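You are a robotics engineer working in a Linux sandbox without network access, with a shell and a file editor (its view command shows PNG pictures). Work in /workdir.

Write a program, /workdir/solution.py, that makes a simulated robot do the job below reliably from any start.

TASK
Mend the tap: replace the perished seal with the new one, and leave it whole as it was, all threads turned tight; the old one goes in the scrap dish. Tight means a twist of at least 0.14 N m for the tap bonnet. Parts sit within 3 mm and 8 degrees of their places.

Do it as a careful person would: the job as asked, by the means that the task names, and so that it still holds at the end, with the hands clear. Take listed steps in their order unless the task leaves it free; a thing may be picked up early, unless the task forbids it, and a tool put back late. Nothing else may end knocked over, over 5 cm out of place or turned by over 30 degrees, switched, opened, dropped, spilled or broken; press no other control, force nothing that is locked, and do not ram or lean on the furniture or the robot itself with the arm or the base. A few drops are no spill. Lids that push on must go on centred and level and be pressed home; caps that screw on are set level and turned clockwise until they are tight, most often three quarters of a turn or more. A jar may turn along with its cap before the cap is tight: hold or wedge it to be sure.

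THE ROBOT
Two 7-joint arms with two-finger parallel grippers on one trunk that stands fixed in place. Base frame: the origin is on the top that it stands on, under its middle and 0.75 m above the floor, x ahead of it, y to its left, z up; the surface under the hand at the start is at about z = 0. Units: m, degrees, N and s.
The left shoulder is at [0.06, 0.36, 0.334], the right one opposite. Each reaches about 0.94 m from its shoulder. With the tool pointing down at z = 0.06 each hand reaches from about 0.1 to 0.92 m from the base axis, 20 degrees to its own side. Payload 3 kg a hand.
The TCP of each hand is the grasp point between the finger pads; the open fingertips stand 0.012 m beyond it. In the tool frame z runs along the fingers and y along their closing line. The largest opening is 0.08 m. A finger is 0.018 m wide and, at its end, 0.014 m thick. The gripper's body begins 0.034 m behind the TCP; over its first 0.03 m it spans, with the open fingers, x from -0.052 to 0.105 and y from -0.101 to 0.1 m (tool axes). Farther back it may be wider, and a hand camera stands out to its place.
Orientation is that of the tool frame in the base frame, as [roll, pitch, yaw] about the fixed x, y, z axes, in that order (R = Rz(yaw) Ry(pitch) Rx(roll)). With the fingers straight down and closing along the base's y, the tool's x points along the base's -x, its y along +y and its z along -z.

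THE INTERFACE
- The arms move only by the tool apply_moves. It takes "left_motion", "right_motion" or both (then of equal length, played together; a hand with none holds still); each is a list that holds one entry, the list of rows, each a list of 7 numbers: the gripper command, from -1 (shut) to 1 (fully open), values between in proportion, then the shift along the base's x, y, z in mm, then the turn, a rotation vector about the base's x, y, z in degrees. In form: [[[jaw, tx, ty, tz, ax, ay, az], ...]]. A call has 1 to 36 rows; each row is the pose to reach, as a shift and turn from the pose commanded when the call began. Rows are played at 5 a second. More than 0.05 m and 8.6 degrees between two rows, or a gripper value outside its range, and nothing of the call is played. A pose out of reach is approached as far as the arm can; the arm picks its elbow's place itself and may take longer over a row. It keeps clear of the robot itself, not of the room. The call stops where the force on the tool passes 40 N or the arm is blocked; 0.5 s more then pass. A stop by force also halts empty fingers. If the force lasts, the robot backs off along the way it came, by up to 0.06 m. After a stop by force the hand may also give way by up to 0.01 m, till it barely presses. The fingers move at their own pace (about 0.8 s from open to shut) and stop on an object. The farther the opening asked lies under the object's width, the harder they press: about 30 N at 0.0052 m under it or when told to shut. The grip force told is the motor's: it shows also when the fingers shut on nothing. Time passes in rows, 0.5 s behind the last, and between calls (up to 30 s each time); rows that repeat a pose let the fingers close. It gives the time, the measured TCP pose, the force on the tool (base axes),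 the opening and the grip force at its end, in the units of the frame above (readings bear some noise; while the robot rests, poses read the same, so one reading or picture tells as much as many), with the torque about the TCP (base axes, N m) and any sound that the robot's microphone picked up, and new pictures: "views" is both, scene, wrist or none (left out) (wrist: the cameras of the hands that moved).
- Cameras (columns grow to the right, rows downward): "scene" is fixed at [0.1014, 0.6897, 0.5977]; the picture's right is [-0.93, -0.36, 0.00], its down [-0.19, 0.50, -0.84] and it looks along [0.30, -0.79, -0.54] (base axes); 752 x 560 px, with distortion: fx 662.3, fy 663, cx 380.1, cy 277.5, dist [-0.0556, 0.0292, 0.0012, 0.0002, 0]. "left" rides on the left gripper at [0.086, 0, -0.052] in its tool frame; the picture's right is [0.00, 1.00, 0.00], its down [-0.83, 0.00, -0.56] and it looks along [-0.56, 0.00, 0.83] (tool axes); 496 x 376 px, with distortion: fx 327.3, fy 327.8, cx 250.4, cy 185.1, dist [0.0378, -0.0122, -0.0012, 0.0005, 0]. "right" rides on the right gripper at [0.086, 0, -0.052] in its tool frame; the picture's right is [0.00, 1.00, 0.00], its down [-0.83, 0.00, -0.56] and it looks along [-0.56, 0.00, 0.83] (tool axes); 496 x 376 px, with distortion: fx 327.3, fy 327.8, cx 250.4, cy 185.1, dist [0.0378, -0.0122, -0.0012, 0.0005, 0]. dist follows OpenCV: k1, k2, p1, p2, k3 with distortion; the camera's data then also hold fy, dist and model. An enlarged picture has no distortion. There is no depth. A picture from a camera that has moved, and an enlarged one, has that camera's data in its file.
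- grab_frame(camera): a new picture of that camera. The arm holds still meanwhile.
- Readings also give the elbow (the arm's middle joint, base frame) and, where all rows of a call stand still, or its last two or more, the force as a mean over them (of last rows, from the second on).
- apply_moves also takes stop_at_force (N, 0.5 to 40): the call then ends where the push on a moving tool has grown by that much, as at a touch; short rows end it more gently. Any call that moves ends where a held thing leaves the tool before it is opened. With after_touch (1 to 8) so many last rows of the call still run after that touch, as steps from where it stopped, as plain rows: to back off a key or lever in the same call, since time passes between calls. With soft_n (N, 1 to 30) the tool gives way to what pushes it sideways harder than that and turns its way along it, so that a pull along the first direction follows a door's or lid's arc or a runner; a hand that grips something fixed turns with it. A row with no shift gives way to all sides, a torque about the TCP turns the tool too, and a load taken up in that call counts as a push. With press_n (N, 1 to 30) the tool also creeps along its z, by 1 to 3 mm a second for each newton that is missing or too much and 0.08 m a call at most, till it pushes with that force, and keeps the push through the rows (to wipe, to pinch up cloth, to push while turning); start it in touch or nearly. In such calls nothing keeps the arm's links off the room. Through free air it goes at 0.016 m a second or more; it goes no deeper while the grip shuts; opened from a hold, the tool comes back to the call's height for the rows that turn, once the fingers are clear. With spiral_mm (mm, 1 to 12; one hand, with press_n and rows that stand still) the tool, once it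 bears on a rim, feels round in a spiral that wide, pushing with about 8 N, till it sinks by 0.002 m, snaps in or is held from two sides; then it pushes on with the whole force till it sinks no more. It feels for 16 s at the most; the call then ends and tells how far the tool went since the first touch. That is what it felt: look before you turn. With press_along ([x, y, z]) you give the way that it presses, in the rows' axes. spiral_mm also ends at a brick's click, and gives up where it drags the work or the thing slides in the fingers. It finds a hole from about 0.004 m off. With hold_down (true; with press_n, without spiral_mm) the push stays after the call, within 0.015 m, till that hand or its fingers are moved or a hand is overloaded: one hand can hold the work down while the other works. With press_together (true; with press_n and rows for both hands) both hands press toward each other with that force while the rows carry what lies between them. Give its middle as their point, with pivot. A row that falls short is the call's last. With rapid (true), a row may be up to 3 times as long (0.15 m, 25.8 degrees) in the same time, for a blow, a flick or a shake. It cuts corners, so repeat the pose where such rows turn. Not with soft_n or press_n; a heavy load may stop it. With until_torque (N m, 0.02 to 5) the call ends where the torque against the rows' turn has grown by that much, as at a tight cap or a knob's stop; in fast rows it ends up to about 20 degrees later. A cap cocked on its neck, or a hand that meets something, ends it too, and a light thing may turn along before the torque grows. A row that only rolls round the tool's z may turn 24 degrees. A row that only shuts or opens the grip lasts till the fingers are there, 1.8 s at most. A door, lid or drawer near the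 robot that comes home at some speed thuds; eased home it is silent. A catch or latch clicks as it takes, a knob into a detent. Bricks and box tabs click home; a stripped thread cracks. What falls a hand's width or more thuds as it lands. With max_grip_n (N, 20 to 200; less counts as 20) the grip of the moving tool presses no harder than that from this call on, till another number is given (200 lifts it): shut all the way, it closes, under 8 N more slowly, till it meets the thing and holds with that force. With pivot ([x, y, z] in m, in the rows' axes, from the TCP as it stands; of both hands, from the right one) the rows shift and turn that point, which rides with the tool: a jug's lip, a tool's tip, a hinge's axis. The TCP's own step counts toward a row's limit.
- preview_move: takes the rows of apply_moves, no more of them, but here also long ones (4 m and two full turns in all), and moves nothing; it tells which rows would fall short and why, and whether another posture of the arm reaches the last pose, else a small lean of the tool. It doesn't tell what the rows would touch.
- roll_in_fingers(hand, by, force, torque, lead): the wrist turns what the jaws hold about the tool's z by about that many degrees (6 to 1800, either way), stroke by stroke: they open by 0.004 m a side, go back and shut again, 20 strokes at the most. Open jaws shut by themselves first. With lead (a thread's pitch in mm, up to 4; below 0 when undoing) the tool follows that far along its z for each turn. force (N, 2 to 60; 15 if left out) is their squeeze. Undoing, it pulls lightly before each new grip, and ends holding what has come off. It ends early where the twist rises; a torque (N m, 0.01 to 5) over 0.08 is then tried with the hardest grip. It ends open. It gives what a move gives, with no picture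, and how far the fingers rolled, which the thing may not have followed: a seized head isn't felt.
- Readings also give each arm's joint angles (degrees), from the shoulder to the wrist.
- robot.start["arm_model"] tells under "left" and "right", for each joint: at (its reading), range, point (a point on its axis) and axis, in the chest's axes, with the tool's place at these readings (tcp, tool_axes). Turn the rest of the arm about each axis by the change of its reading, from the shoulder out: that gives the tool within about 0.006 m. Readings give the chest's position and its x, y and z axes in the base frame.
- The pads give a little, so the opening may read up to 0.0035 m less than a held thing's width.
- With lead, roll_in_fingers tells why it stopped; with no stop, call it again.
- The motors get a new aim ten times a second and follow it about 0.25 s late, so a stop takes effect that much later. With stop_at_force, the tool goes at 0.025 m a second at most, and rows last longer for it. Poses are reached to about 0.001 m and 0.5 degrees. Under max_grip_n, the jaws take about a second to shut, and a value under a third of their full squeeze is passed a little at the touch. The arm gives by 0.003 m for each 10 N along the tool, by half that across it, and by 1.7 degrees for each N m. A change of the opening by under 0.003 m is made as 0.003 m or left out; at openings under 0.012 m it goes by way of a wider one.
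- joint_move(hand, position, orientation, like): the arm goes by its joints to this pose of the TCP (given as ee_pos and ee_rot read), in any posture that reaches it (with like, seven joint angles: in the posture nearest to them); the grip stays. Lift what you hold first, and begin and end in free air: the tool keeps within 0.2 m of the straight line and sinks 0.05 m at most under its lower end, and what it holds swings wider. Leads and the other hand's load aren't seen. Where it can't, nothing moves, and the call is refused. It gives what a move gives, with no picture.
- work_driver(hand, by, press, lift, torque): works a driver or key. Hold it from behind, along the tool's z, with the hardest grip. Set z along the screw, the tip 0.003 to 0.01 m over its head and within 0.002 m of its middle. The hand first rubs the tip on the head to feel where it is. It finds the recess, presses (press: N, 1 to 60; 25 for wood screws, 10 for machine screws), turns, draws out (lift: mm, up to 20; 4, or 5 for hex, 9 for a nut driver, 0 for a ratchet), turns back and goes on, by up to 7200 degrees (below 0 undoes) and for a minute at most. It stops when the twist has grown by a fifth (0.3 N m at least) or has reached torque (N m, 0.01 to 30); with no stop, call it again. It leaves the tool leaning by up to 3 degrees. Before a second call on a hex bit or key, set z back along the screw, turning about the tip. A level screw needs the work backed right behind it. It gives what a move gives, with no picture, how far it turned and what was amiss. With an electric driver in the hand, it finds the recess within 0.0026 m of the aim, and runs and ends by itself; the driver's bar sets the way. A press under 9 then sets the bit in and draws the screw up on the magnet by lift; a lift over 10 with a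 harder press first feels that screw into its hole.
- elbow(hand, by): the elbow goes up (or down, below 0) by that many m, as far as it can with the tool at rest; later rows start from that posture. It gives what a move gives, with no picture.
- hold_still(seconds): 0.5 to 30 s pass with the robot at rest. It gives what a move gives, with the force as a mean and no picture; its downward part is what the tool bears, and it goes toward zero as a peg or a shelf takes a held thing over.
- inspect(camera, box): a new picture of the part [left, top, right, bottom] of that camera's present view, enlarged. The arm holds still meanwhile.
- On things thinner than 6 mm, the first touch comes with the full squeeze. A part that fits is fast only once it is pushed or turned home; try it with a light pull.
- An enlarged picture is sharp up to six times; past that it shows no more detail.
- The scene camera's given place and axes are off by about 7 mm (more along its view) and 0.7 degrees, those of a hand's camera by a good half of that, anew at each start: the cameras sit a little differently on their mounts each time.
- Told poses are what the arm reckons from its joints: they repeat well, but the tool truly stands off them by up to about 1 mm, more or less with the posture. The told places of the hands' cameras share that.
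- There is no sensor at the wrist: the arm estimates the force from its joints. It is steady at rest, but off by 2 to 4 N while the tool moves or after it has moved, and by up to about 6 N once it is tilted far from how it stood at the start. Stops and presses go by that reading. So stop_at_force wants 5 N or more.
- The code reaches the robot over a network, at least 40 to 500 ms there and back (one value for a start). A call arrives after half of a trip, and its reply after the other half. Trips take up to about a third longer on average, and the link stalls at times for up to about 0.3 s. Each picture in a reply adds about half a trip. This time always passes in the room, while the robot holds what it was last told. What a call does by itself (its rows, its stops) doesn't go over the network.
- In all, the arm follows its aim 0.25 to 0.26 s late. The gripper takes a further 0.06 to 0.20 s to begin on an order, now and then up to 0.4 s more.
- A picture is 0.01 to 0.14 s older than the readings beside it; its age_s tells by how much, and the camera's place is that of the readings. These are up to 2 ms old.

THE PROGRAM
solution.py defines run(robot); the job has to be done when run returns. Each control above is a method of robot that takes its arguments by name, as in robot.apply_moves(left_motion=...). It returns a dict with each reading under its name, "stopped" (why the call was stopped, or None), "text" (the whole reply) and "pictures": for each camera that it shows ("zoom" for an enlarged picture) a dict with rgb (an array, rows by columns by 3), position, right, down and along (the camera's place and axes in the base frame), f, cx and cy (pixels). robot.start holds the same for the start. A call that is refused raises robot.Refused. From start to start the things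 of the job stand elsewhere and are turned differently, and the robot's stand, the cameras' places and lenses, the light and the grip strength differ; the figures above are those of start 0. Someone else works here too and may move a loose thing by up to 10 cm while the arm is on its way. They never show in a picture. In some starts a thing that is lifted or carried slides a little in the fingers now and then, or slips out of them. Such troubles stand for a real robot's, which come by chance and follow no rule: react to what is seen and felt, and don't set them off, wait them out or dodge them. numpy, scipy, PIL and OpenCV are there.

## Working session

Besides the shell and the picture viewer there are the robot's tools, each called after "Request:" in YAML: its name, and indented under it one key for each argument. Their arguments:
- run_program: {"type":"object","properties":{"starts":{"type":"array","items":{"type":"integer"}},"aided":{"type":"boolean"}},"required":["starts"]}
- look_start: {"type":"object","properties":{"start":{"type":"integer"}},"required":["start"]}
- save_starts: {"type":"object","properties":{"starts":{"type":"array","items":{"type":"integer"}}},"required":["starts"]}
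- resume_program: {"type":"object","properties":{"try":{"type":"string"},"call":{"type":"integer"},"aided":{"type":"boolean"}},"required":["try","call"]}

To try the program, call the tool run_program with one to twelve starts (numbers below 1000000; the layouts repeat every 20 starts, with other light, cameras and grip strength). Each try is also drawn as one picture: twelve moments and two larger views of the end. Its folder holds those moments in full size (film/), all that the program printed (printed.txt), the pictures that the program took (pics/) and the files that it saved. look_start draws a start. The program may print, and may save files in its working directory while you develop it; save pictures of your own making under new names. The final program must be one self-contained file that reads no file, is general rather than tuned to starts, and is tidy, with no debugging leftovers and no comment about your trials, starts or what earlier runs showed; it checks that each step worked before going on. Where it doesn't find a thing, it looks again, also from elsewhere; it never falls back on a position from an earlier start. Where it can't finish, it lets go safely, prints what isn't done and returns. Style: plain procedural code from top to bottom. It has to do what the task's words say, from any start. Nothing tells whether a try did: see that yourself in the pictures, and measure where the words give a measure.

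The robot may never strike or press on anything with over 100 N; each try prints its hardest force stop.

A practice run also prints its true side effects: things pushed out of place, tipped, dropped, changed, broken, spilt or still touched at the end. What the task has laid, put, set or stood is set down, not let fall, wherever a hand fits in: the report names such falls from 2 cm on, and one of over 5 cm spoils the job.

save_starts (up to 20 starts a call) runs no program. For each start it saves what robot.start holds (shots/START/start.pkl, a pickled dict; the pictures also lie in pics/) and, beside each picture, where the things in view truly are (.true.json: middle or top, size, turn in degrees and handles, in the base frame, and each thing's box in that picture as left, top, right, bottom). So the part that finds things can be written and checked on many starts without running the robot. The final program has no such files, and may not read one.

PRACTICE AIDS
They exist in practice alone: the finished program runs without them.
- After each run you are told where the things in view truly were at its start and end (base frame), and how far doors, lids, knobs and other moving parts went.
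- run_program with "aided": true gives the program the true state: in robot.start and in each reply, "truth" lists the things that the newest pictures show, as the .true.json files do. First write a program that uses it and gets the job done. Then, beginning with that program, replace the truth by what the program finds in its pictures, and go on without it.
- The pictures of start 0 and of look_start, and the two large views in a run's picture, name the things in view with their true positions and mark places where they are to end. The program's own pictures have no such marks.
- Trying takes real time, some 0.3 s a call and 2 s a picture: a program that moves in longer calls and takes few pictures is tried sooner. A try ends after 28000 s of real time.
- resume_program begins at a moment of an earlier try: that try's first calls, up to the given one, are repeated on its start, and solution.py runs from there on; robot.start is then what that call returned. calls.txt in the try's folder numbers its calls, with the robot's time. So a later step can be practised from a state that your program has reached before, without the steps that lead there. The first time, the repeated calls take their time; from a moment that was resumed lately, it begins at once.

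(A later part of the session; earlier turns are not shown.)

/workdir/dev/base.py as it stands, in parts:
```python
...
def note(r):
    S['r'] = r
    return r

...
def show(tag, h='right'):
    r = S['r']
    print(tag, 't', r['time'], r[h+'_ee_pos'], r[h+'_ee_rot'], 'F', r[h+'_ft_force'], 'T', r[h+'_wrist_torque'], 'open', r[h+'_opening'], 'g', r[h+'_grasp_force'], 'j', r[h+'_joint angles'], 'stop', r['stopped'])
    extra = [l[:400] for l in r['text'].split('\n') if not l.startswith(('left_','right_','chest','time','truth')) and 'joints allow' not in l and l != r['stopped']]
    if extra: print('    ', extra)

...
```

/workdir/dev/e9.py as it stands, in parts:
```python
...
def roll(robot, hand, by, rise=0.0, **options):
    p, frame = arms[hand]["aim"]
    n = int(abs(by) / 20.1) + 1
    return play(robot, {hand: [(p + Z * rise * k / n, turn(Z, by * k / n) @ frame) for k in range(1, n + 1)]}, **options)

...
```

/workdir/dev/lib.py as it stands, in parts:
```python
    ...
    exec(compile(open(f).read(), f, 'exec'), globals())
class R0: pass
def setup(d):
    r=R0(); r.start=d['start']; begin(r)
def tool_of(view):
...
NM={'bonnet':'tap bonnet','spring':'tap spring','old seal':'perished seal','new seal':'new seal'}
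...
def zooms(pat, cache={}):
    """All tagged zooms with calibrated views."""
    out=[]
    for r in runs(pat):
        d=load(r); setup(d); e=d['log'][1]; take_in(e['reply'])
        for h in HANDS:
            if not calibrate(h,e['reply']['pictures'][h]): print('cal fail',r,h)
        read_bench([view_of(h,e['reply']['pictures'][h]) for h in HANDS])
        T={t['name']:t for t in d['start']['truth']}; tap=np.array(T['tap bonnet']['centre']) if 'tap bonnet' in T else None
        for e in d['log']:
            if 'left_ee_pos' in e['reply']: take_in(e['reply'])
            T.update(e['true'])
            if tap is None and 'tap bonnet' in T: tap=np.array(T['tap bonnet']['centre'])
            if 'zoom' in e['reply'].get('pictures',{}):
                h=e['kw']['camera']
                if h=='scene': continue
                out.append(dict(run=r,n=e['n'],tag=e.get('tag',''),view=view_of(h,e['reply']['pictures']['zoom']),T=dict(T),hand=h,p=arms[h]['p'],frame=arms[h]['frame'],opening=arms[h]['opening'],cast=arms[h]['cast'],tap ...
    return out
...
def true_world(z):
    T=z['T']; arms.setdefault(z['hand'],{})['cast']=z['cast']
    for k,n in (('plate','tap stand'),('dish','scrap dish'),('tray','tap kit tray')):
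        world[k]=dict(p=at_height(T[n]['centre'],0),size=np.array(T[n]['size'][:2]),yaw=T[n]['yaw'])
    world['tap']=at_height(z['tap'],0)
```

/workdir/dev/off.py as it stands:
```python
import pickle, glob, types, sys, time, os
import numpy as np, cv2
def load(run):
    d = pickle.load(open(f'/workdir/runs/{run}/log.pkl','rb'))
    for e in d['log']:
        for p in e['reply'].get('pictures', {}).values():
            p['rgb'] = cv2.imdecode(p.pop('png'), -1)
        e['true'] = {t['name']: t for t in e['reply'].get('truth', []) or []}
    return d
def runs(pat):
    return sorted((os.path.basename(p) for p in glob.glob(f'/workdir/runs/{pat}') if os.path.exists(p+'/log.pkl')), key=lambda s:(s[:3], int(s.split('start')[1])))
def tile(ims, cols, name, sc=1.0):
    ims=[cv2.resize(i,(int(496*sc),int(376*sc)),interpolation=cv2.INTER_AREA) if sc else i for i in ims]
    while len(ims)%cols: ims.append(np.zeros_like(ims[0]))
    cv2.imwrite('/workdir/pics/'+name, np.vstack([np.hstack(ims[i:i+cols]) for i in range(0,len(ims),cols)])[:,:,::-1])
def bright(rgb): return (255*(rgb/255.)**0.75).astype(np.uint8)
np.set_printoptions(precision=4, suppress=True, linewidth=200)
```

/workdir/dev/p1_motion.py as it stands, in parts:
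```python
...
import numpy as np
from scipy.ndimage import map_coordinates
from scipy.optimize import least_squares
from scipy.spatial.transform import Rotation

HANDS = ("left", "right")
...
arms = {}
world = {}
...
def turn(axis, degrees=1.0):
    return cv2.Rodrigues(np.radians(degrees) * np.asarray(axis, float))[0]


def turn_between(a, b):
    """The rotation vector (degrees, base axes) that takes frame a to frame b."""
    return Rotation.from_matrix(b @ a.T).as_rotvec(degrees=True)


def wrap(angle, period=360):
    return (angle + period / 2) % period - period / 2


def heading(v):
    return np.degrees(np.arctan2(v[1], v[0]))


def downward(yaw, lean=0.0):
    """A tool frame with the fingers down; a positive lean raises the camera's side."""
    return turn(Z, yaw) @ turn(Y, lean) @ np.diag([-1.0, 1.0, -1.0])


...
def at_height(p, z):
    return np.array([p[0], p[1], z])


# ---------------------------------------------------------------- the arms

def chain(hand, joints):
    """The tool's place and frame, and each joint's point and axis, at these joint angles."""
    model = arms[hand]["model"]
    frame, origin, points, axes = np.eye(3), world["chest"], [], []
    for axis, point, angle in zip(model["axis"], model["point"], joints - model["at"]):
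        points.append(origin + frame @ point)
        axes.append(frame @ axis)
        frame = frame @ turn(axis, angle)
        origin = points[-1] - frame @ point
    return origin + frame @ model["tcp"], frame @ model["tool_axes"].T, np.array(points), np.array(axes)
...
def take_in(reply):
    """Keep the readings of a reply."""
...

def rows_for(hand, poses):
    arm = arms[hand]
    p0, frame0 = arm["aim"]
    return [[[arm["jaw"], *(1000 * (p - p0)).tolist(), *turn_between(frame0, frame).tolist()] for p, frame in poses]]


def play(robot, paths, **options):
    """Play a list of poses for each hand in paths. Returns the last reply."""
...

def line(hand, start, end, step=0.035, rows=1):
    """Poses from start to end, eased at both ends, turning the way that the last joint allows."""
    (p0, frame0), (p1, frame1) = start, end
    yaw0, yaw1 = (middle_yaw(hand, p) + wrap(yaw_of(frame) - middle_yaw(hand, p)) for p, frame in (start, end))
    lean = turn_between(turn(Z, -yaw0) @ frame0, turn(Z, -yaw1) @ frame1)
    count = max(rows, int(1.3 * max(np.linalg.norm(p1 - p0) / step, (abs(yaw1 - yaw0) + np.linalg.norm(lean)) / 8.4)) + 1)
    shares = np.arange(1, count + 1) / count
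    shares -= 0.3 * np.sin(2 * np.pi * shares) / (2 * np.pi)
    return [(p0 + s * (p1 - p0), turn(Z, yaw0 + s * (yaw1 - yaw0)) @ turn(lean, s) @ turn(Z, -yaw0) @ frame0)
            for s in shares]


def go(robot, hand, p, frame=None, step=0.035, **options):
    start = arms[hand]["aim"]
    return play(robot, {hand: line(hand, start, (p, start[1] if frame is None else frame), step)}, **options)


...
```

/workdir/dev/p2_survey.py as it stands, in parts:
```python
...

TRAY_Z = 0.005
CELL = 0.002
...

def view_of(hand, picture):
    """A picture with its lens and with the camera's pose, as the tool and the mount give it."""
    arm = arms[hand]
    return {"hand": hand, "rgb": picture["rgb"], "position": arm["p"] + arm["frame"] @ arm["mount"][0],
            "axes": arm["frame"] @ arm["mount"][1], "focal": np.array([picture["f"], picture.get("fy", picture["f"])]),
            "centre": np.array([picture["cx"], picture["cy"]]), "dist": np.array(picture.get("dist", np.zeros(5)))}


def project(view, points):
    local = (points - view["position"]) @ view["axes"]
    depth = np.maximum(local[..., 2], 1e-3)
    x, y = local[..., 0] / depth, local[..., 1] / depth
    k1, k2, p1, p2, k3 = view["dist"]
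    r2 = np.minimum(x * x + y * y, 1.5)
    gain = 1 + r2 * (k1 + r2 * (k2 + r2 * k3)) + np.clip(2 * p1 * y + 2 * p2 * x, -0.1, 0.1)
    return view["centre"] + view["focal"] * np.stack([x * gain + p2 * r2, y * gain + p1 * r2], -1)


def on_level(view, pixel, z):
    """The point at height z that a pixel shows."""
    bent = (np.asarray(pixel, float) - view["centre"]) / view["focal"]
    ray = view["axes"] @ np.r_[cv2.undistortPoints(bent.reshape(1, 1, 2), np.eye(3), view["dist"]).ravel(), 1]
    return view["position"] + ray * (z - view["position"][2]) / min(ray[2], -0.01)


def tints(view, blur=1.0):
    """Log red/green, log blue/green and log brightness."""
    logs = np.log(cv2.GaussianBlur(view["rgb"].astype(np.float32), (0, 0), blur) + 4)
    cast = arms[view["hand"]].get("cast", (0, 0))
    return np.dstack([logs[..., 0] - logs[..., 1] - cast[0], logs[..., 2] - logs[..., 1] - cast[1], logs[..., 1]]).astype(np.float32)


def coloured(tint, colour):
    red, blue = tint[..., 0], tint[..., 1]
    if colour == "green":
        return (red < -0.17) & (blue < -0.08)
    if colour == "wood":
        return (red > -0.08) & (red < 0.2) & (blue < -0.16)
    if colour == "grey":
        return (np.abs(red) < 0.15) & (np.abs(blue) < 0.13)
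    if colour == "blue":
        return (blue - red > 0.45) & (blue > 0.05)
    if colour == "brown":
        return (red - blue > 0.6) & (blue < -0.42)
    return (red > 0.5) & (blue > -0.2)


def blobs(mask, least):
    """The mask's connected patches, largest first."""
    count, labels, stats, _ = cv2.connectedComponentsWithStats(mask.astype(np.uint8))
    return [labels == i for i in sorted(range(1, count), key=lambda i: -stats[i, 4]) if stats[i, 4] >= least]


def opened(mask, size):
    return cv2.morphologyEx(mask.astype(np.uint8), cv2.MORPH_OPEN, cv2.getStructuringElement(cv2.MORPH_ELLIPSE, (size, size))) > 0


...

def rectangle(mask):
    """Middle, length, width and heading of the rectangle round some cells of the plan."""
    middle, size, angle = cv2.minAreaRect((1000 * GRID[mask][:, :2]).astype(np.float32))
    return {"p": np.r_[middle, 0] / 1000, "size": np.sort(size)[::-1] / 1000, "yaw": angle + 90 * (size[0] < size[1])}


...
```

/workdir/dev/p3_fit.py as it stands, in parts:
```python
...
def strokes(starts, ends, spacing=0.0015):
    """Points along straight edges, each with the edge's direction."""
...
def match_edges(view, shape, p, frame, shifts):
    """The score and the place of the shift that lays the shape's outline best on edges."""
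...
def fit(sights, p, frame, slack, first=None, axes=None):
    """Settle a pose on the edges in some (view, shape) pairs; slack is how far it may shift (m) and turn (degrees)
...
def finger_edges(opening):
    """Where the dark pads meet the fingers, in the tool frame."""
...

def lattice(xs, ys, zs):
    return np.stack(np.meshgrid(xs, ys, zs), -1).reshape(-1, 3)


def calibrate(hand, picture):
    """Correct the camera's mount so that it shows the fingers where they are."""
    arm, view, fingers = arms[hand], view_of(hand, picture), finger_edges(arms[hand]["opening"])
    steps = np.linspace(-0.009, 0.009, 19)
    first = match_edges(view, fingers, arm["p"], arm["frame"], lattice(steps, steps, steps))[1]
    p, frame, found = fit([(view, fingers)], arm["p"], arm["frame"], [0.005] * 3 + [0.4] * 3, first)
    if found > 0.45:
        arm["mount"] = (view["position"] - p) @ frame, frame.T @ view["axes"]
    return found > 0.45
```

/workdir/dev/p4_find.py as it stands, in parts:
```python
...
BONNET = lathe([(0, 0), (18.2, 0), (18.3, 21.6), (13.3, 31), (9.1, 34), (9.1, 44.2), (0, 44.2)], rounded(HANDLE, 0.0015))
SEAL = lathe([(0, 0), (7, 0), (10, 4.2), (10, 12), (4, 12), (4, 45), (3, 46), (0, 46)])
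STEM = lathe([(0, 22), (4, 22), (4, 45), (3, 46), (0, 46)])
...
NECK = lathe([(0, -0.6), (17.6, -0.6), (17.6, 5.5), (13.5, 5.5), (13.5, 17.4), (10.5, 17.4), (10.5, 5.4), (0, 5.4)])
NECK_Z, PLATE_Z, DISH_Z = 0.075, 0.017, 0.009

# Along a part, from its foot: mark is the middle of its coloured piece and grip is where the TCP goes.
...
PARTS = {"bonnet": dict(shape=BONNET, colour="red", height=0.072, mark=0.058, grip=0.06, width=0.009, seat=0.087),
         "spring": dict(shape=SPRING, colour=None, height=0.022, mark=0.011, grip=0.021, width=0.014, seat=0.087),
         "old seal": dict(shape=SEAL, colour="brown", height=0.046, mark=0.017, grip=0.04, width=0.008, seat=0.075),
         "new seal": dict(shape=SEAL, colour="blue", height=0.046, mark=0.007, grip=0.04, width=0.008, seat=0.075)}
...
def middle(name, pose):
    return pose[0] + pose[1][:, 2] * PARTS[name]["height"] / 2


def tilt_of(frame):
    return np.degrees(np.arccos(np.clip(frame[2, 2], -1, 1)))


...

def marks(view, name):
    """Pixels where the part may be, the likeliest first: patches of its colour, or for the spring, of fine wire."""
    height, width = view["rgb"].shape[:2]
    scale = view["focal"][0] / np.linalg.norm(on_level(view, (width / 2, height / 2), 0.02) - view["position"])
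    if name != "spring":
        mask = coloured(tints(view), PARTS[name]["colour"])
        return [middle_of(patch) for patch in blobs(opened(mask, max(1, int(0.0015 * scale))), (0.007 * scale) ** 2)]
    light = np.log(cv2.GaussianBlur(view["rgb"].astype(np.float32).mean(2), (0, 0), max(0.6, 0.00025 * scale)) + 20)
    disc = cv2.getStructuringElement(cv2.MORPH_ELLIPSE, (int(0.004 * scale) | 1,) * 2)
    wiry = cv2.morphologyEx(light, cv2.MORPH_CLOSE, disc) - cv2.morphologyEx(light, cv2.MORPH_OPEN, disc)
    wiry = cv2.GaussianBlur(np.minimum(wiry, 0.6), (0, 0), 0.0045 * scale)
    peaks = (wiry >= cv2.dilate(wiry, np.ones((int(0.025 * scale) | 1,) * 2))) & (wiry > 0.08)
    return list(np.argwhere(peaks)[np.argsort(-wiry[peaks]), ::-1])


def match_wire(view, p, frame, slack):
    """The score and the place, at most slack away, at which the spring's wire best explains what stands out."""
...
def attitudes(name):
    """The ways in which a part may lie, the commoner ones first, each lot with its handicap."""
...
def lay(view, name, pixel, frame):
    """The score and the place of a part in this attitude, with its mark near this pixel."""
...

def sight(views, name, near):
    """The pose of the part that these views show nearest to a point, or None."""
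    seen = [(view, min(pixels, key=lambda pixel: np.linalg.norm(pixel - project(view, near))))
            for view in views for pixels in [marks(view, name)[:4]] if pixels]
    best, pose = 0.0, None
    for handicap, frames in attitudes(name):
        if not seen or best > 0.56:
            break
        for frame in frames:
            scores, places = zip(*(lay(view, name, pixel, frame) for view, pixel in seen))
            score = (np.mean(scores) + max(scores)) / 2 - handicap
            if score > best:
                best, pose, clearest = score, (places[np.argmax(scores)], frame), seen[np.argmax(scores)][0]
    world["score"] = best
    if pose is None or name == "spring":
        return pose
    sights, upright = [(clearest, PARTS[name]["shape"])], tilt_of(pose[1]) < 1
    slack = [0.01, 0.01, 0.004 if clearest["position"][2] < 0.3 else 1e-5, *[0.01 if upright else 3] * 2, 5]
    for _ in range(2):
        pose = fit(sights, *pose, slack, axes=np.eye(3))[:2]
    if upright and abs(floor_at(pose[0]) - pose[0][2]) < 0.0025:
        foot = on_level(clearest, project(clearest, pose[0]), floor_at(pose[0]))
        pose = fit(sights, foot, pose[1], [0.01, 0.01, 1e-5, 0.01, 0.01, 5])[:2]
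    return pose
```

View /workdir/pics/m.png

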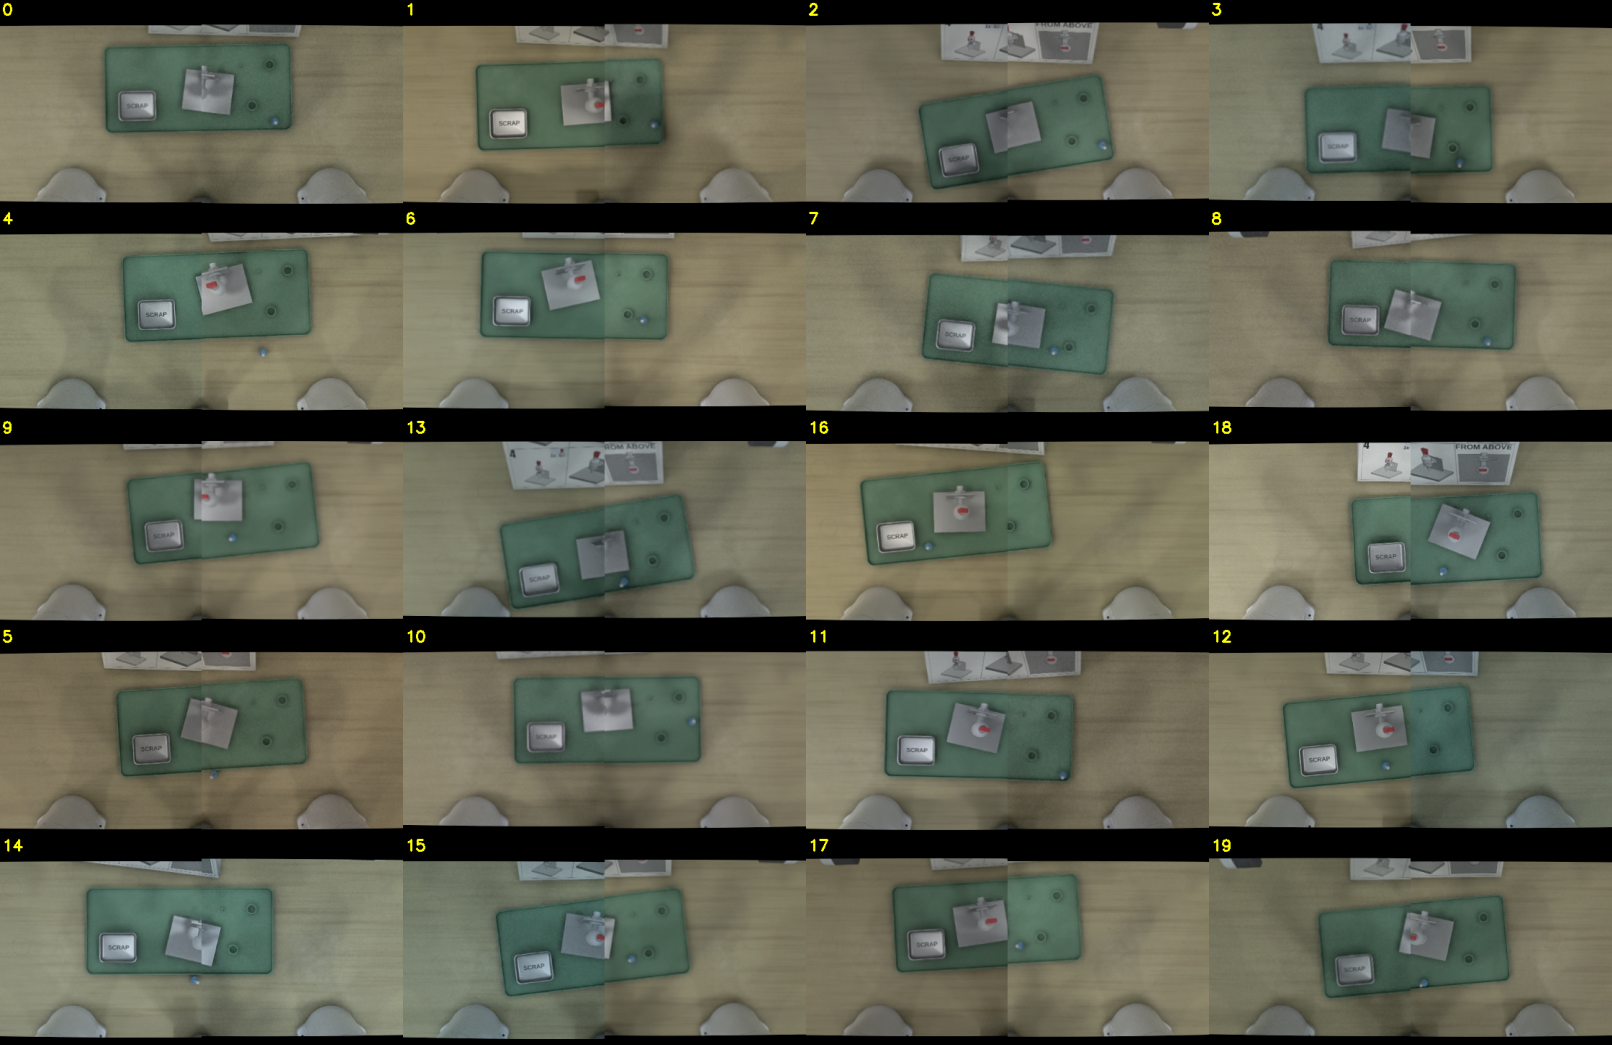

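```bash
cd /workdir/dev && mkdir -p old && cp p[1-4]_*.py old/ && python3 - <<'EOF'
s=open('p1_motion.py').read()
a=s.index('def rows_for'); b=s.index('def line(')
s=s[:a]+'''def play(robot, hand, poses, **options):
    """Take a hand through poses. True if a touch or a twist that the options watch for stopped it."""
    arm = arms[hand]
    for first in range(0, len(poses), 36):
        (p0, frame0), part = arm["aim"], poses[first:first + 36]
        rows = [[arm["gap"] / 0.04 - 1, *(1000 * (p - p0)).tolist(), *turn_between(frame0, frame).tolist()] for p, frame in part]
        reply = take_in(robot.apply_moves(**{hand + "_motion": [rows]}, **options))
        stopped, short = reply["stopped"] or "", "out of reach" in reply["text"]
        arm["aim"] = (arm["p"], arm["frame"]) if stopped or short or options.keys() & {"soft_n", "press_n"} else part[-1]
        if arm["held"] and ("left the tool" in stopped or arm["opening"] < 0.003):
            name, arm["held"] = arm["held"]["name"], None
            world["last"][name] = arm["p"]
            raise RuntimeError(f"the {name} slipped out of the fingers")
        if short or (stopped and not options.keys() & {"stop_at_force", "until_torque", "soft_n"}):
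            raise RuntimeError(f"the {hand} hand did not get through")
        if stopped:
            return True
    return False


'''+s[b:]
a=s.index('def go(')
s=s[:a]+'''def go(robot, hand, p, frame, step=0.035, **options):
    return play(robot, hand, line(hand, arms[hand]["aim"], (p, frame), step), **options)


def shift(robot, hand, by, step=0.012, **options):
    p, frame = arms[hand]["aim"]
    return go(robot, hand, p + by, frame, step, **options)


def settle(robot, hand, p, frame):
    """Go to a pose close by, and trim away what the arm is then still off it."""
    arm = arms[hand]
    go(robot, hand, p, frame, 0.012)
    for _ in range(3):
        off, twist = p - arm["p"], turn_between(arm["frame"], frame)
        if np.linalg.norm(off) < 0.0004 and np.linalg.norm(twist) < 0.4:
            break
        go(robot, hand, arm["aim"][0] + 0.7 * off, turn(twist, 0.7) @ arm["aim"][1])


def jaws(robot, hand, gap, **options):
    arms[hand]["gap"] = float(min(gap, 0.08))
    play(robot, hand, [arms[hand]["aim"]] * (5 if gap == 0 else 2), **options)


def begin(robot):
    world.clear()
    world.update(chest=np.array(robot.start["chest position"]), parts={}, seated=set(), last={}, misses=[])
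    for hand in HANDS:
        arms[hand] = {"gap": 0.08, "held": None, "mount": (np.array([0.086, 0, -0.052]), turn(Y, -34.2) @ turn(Z, 90)),
                      "model": {key: np.array(value) for key, value in robot.start["arm_model"][hand].items()}}
    take_in(robot.start)
    for arm in arms.values():
        arm["aim"] = arm["p"], arm["frame"]
'''
s=s.replace('def line(hand, start, end, step=0.035, rows=1):','def line(hand, start, end, step):').replace('count = max(rows, int(1.3 * max(np.linalg.norm(p1 - p0) / step, (abs(yaw1 - yaw0) + np.linalg.norm(lean)) / 8.4)) + 1)','count = int(1.3 * max(np.linalg.norm(p1 - p0) / step, (abs(yaw1 - yaw0) + np.linalg.norm(lean)) / 8.4)) + 1')
s=s.replace('''    return np.array([p[0], p[1], z])
''','''    return np.array([p[0], p[1], z])


def tilt_of(frame):
    return np.degrees(np.arccos(np.clip(frame[2, 2], -1, 1)))


def apart(a, b):
    return np.linalg.norm((a - b)[..., :2], axis=-1)


def lattice(xs, ys, zs):
    return np.stack(np.meshgrid(xs, ys, zs), -1).reshape(-1, 3)
''')
s=s.replace('''from scipy.ndimage import map_coordinates
from scipy.optimize import least_squares
''','')
open('p1_motion.py','w').write(s)

s=open('p2_survey.py').read()
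a=s.index('def rectangle(')
s=s[:a].rstrip()+'\n'
a=s.index('TRAY_Z = 0.005'); b=s.index('def view_of')
s=s[:a]+s[b:]
s=s.replace('''def project(''','''def wide(robot, hand):
    return view_of(hand, robot.grab_frame(camera=hand)["pictures"][hand])


def zoom(robot, hand, p, radius):
    """An enlarged view of what lies round a point."""
    view = view_of(hand, robot.start["pictures"][hand])
    size = np.array(view["rgb"].shape[1::-1])
    half = size * min(0.5, radius * view["focal"][0] / max((p - view["position"]) @ view["axes"][:, 2], 0.05) / size[1])
    centre = np.clip(project(view, p), half, size - half)
    box = np.r_[centre - half, centre + half].astype(int).tolist()
    return view_of(hand, robot.inspect(camera=hand, box=box)["pictures"]["zoom"])


def project(''',1)
s=s.replace('''    if colour == "wood":
        return (red > -0.08) & (red < 0.2) & (blue < -0.16)
''','')
open('p2_survey.py','w').write(s)

s=open('p3_fit.py').read()
a=s.index('def lattice'); b=s.index('def calibrate')
s=s[:a]+s[b:]
s=s.replace('''def calibrate(hand, picture):''','''def calibrate(view):''').replace('''    arm, view, fingers = arms[hand], view_of(hand, picture), finger_edges(arms[hand]["opening"])
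''','''    arm = arms[view["hand"]]
    fingers = finger_edges(arm["opening"])
''').replace('''        arm["mount"] = (view["position"] - p) @ frame, frame.T @ view["axes"]
    return found > 0.45
''','''        arm.update(mount=((view["position"] - p) @ frame, frame.T @ view["axes"]), calibrated=True)
        view.update(position=arm["p"] + arm["frame"] @ arm["mount"][0], axes=arm["frame"] @ arm["mount"][1])
''')
s+='''

# ---------------------------------------------------------------- reading the bench

TRAY_Z, DISH_Z, PLATE_Z, NECK_Z = 0.005, 0.009, 0.017, 0.075
RIMS = {"tray": (0.52, 0.24, 0.015), "plate": (0.14, 0.115, PLATE_Z), "dish": (0.1, 0.08, 0.026)}
TRAY_TINT = np.array([-0.32, -0.225])
CELL = 0.002
GRID = np.stack(np.meshgrid(np.arange(0.02, 0.58, CELL), np.arange(-0.56, 0.56, CELL), [TRAY_Z], indexing="ij"), -1)[:, :, 0]


def rim_of(name, inward=0.0):
    """The top edge of the tray, the stand's plate or the dish, in its own frame; x is its short way."""
    length, width, z = RIMS[name]
    corners = np.array([(1, 1, 1), (-1, 1, 1), (-1, -1, 1), (1, -1, 1)]) * (width / 2 - inward, length / 2 - inward, z)
    return strokes(corners, np.roll(corners, 1, 0), 0.005)


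def inset(name, points):
    """How far points lie inside that edge."""
    p, frame = world[name]
    return (np.array(RIMS[name][1::-1]) / 2 - np.abs(((points - p) @ frame)[..., :2])).min(-1)


def floor_at(points):
    return np.select([inset(name, points) > 0 for name in ("plate", "dish", "tray")], [PLATE_Z, DISH_Z, TRAY_Z], 0.0)[()]


def find_rim(views, name, p, yaws, reach):
    """Look for that edge within reach of p and note where it is. False if it does not show."""
    shape, steps = {"edges": rim_of(name)}, np.arange(-reach, reach + 1e-4, 0.002)
    view = min(views, key=lambda view: apart(view["position"], p))
    (score, p), frame = max(((match_edges(view, shape, at_height(p, 0), turn(Z, yaw), lattice(steps, steps, [0])), turn(Z, yaw))
                             for yaw in yaws), key=lambda found: found[0][0])
    note(name, score)
    if score > 0.4:
        world[name] = fit([(view, shape)], p, frame, [0.005, 0.005, 1e-5, 0.01, 0.01, 3])[:2]
    return score > 0.4


def plan_of(views):
    """The tints of the bench as seen from above, each cell from the camera most nearly over it, and its uneven cells."""
    plan, nearest = np.full(GRID.shape, np.nan, np.float32), np.full(GRID.shape[:2], np.inf)
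    rough = np.zeros(GRID.shape[:2], bool)
    for view in views:
        pixels = project(view, GRID).astype(np.float32)
        height, width = view["rgb"].shape[:2]
        distance = np.linalg.norm(GRID - view["position"], axis=-1)
        better = (pixels > 1).all(-1) & (pixels < (width - 2, 0.75 * height)).all(-1) & (distance < nearest)
        seen = cv2.remap(tints(view, 0.8), pixels, None, cv2.INTER_LINEAR, borderMode=cv2.BORDER_REPLICATE)
        dips = cv2.morphologyEx(seen[..., 2], cv2.MORPH_BLACKHAT, np.ones((9, 9), np.uint8))
        plan[better], nearest[better], rough[better] = seen[better], distance[better], dips[better] > 0.11
    return plan, rough


def read_bench(views):
    """Find the tray, the tap, the dish and the leaflet's foot in overhead views. False if one is missing."""
    for view in views:
        tint = tints(view)
        green = (tint[..., 0] < -0.22) & (tint[..., 1] < 0)
        if "cast" not in arms[view["hand"]] and green.sum() > 1000:
            arms[view["hand"]]["cast"] = np.median(tint[green][:, :2], 0) - TRAY_TINT
    plan, rough = plan_of(views)
    trays, grey = blobs(opened(coloured(plan, "green"), 3), 0.03 / CELL ** 2), coloured(plan, "grey")
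    if not trays:
        return False
    centre, size, angle = cv2.minAreaRect((1000 * GRID[trays[0]][:, :2]).astype(np.float32))
    world["tray"] = np.r_[centre, 0] / 1000, turn(Z, angle + 90 * (size[0] > size[1]))
    paper = opened(grey & (inset("tray", GRID) < -0.004) & (GRID[..., 0] > world["tray"][0][0]), 5)
    paper[-1] = True
    paper = blobs(paper | (np.isnan(plan[..., 0]) & (GRID[..., 0] > 0.4)), 1)[0]
    world["fence"] = GRID[paper.argmax(0), np.arange(GRID.shape[1])][::6]
    grey &= ~np.maximum.accumulate(paper) & (inset("tray", GRID) > -0.12)
    grey &= np.all([apart(GRID, arm["model"]["point"][0]) > 0.12 for arm in arms.values()], 0)
    for name, side in (("plate", 0.115), ("dish", 0.08)):
        cover = cv2.blur(grey.astype(np.float32), (int(side / CELL),) * 2)
        if not find_rim(views, name, GRID.reshape(-1, 3)[cover.argmax()], range(-90, 90, 3), 0.03):
            return False
        grey &= inset(name, GRID) < -0.015
    world["tap"] = world["plate"][0] - 0.0075 * world["plate"][1][:, 0]
    rough &= trays[0] & (inset("tray", GRID) > 0.012) & (inset("plate", GRID) < -0.01) & (inset("dish", GRID) < -0.015)
    world.setdefault("bumps", GRID[rough] + 0.008 * Z)
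    return True
'''
open('p3_fit.py','w').write(s)

s=open('p4_find.py').read()
s=s.replace('NECK_Z, PLATE_Z, DISH_Z = 0.075, 0.017, 0.009\n','')
a=s.index('def tilt_of'); b=s.index('def marks')
s=s[:a]+s[b:]
a=s.index('def sight(')
s=s[:a]+'''def sight(views, name, near):
    """How well these views show the part near a point, and its pose there (None if they do not)."""
    seen = []
    for view in views:
        offs = [(apart(on_level(view, pixel, near[2]), near), *pixel) for pixel in marks(view, name)[:5]]
        if offs and min(offs)[0] < 0.06:
            seen.append((view, np.array(min(offs)[1:])))
    best, pose, clearest = 0.24, None, None
    for handicap, frames in attitudes(name) if seen else []:
        for frame in frames:
            scores, places = zip(*(lay(view, name, pixel, frame) for view, pixel in seen))
            score = (np.mean(scores) + max(scores)) / 2 - handicap
            if score > best:
                best, pose, clearest = score, (places[np.argmax(scores)], frame), seen[np.argmax(scores)][0]
        if best > 0.54:
            break
    note(name, best)
    if pose is None or name == "spring":
        return best, pose
    sights, upright = [(clearest, PARTS[name]["shape"])], tilt_of(pose[1]) < 1
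    slack = [0.01, 0.01, 0.004 if clearest["position"][2] < 0.3 else 1e-5, *[0.01 if upright else 3] * 2, 5]
    for _ in range(2):
        pose = fit(sights, *pose, slack, axes=np.eye(3))[:2]
    if upright and abs(floor_at(pose[0]) - pose[0][2]) < 0.0025:
        foot = on_level(clearest, project(clearest, pose[0]), floor_at(pose[0]))
        pose = fit(sights, foot, pose[1], [0.01, 0.01, 1e-5, 0.01, 0.01, 5])[:2]
    return best, pose


def find_neck(view):
    """Note where a close view shows the open tap's neck."""
    p, steps = at_height(world["tap"], NECK_Z), np.linspace(-0.012, 0.012, 41)
    score, first = match_edges(view, NECK, p, np.eye(3), lattice(steps, steps, [0]))
    note("neck", score, 1000 * (first - p))
    if score < 0.34:
        raise RuntimeError("the tap's neck is not in view")
    world["tap"] = at_height(fit([(view, NECK)], p, np.eye(3), [0.02, 0.02, 1e-5, 0.01, 0.01, 0.01], first)[0], 0)
    for name in world["seated"]:
        world["parts"][name] = at_height(world["tap"], PARTS[name]["seat"]), np.eye(3)


def shows_seated(view, name):
    """Whether a close view shows the spring or a seal down in its place in the tap."""
    p = at_height(world["tap"], PARTS[name]["seat"])
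    if name == "spring":
        score = match_wire(view, p, np.eye(3), 0.002)[0]
        note("seated", score)
        return score > 0.25
    steps = np.linspace(-0.002, 0.002, 9)
    score = match_edges(view, STEM, p, np.eye(3), lattice(steps, steps, [0]))[0]
    top = p + 0.012 * Z + np.array([turn(Z, a) @ X for a in range(0, 360, 10)]) * 0.007
    share = share_coloured(view, top, PARTS[name]["colour"])
    spill = share_coloured(view, top + (top - p) * (0.9, 0.9, 0.5), PARTS[name]["colour"])
    note("seated", score, share, spill)
    return score > 0.2 and share > 0.25 and spill < 0.2


def share_coloured(view, points, colour):
    pixels = project(view, points)[None].astype(np.float32)
    return coloured(cv2.remap(tints(view), pixels, None, cv2.INTER_LINEAR), colour).mean()


def check_hold(robot, hand):
    """See how far the bonnet or a seal has slid in the fingers."""
    arm, held = arms[hand], arms[hand]["held"]
    if held["name"] == "spring":
        return
    p, frame = arm["p"] + arm["frame"] @ held["p"], arm["frame"] @ held["frame"]
    view, axes = zoom(robot, hand, middle(held["name"], (p, frame)), 0.036), arm["frame"] @ downward(0)
    shape = BONNET if held["name"] == "bonnet" else {**SEAL, "squeeze": 0.81}
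    steps, grip = np.linspace(-0.008, 0.008, 23), PARTS[held["name"]]["grip"]
    tries = [(*match_edges(view, shape, arm["p"] - grip * swung[:, 2], swung, lattice(steps, [0], steps) @ axes.T), swung, swing)
             for swing in range(-16, 17, 4) for swung in [axes @ turn(Y, swing)]]
    score, first, swung, _ = max(tries, key=lambda found: found[0] - 0.003 * abs(found[3]))
    p, swung, _ = fit([(view, shape)], first, swung, [0.002, 0.0005, 0.002, 0.3, 1, 1])
    note("hold", score, 1000 * ((p - arm["p"]) @ arm["frame"] - held["p"]), turn_between(axes, swung) @ axes)
    if score > 0.33:
        spin = turn(Z, heading(axes.T @ frame[:, 0]))
        held.update(p=(p - arm["p"]) @ arm["frame"], frame=arm["frame"].T @ swung @ spin)
'''
open('p4_find.py','w').write(s)
s=open('lib.py').read()
s=s.replace("class R0: pass","class R0: pass\nNOTES=[]\ndef note(*a): NOTES.append(a)")
s=s.replace('''        for h in HANDS:
            if not calibrate(h,e['reply']['pictures'][h]): print('cal fail',r,h)
        read_bench([view_of(h,e['reply']['pictures'][h]) for h in HANDS])''','''        vs=[view_of(h,e['reply']['pictures'][h]) for h in HANDS]; [calibrate(v) for v in vs]; read_bench(vs)''')
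s=s.replace("world[k]=dict(p=at_height(T[n]['centre'],0),size=np.array(T[n]['size'][:2]),yaw=T[n]['yaw'])","world[k]=at_height(T[n]['centre'],0),turn(Z,T[n]['yaw']+90)")
open('lib.py','w').write(s)
EOF
cat > t13.py <<'EOF'
from lib import *
seen=set(); E=[]
for r in runs('008*')+runs('011*'):
    d=load(r); setup(d)
    for e in [d['log'][1]]+[e for e in d['log'] if e.get('tag')=='over all']:
        take_in(e['reply']); vs=[view_of(h,e['reply']['pictures'][h]) for h in HANDS]
        if e['n']==2: [calibrate(v) for v in vs]
        t=time.time(); NOTES.clear(); ok=read_bench(vs); T=e['true']
        if not ok: print('FAIL',r,NOTES); continue
        E.append(np.r_[np.ravel([[1000*apart(world[k][0],np.array(T[n]['centre'])),wrap(heading(world[k][1][:,0])-T[n]['yaw']-90,180)] for k,n in (('plate','tap stand'),('dish','scrap dish'),('tray','tap kit tray'))]),NOTES[0][1],NOTES[1][1],len(world['bumps']),T['tap leaflet']['centre'][0]-np.interp(T['tap leaflet']['centre'][1],world['fence'][:,1],world['fence'][:,0]),time.time()-t])
E=np.array(E); print(len(E),np.median(np.abs(E),0).round(2),np.abs(E).max(0).round(2),E.min(0)[6:].round(2),sep='\n')
Zs=zooms('008*'); pickle.dump(Zs,open('/tmp/z008.pkl','wb')); R={}
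for z in Zs:
    true_world(z); world['seated']=set(); v=z['view']
    if z['tag'].startswith('held'): continue
    if apart(z['p'],z['tap'])>.02 or z['tag'] in('pick bonnet','done bonnet'):
        world['tap']=at_height(z['p'],0); v['position']=v['position']+Z*(.16-z['p'][2])
        try: find_neck(v)
        except RuntimeError: pass
        R.setdefault(('neck','absent'),[]).append([NOTES[-1][1]]); continue
    find_neck(v); R.setdefault(('neck','present'),[]).append(np.r_[NOTES[-1][1],(1000*(world['tap']-z['tap'])@z['frame'])[:2]])
    for n in ('spring','old seal','new seal'):
        shows_seated(v,n); T=z['T'].get(NM[n]); there=T is None or (apart(np.array(T['centre']),z['tap'])<.004 and abs(T['centre'][2]-.098)<.003)
        R.setdefault((n,there),[]).append(NOTES[-1][1:])
for k,a in sorted(R.items(),key=str): print(k,len(a),np.min(a,0).round(2),np.median(a,0).round(2),np.max(a,0).round(2))
EOF
export OMP_NUM_THREADS=1 OPENBLAS_NUM_THREADS=1; time python3 t13.py
```

```text
Traceback (most recent call last):
  File "/workdir/dev/t13.py", line 10, in <module>
    E.append(np.r_[np.ravel([[1000*apart(world[k][0],np.array(T[n]['centre'])),wrap(heading(world[k][1][:,0])-T[n]['yaw']-90,180)] for k,n in (('plate','tap stand'),('dish','scrap dish'),('tray','tap kit tray'))]),NOTES[0][1],NOTES[1][1],len(world['bumps']),T['tap leaflet']['centre'][0]-np.interp(T['tap leaflet']['centre'][1],world['fence'][:,1],world['fence'][:,0]),time.time()-t])
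                                                              ~^^^
KeyError: 'scrap dish'

real	0m5.728s
user	0m3.202s
sys	0m0.315s
```

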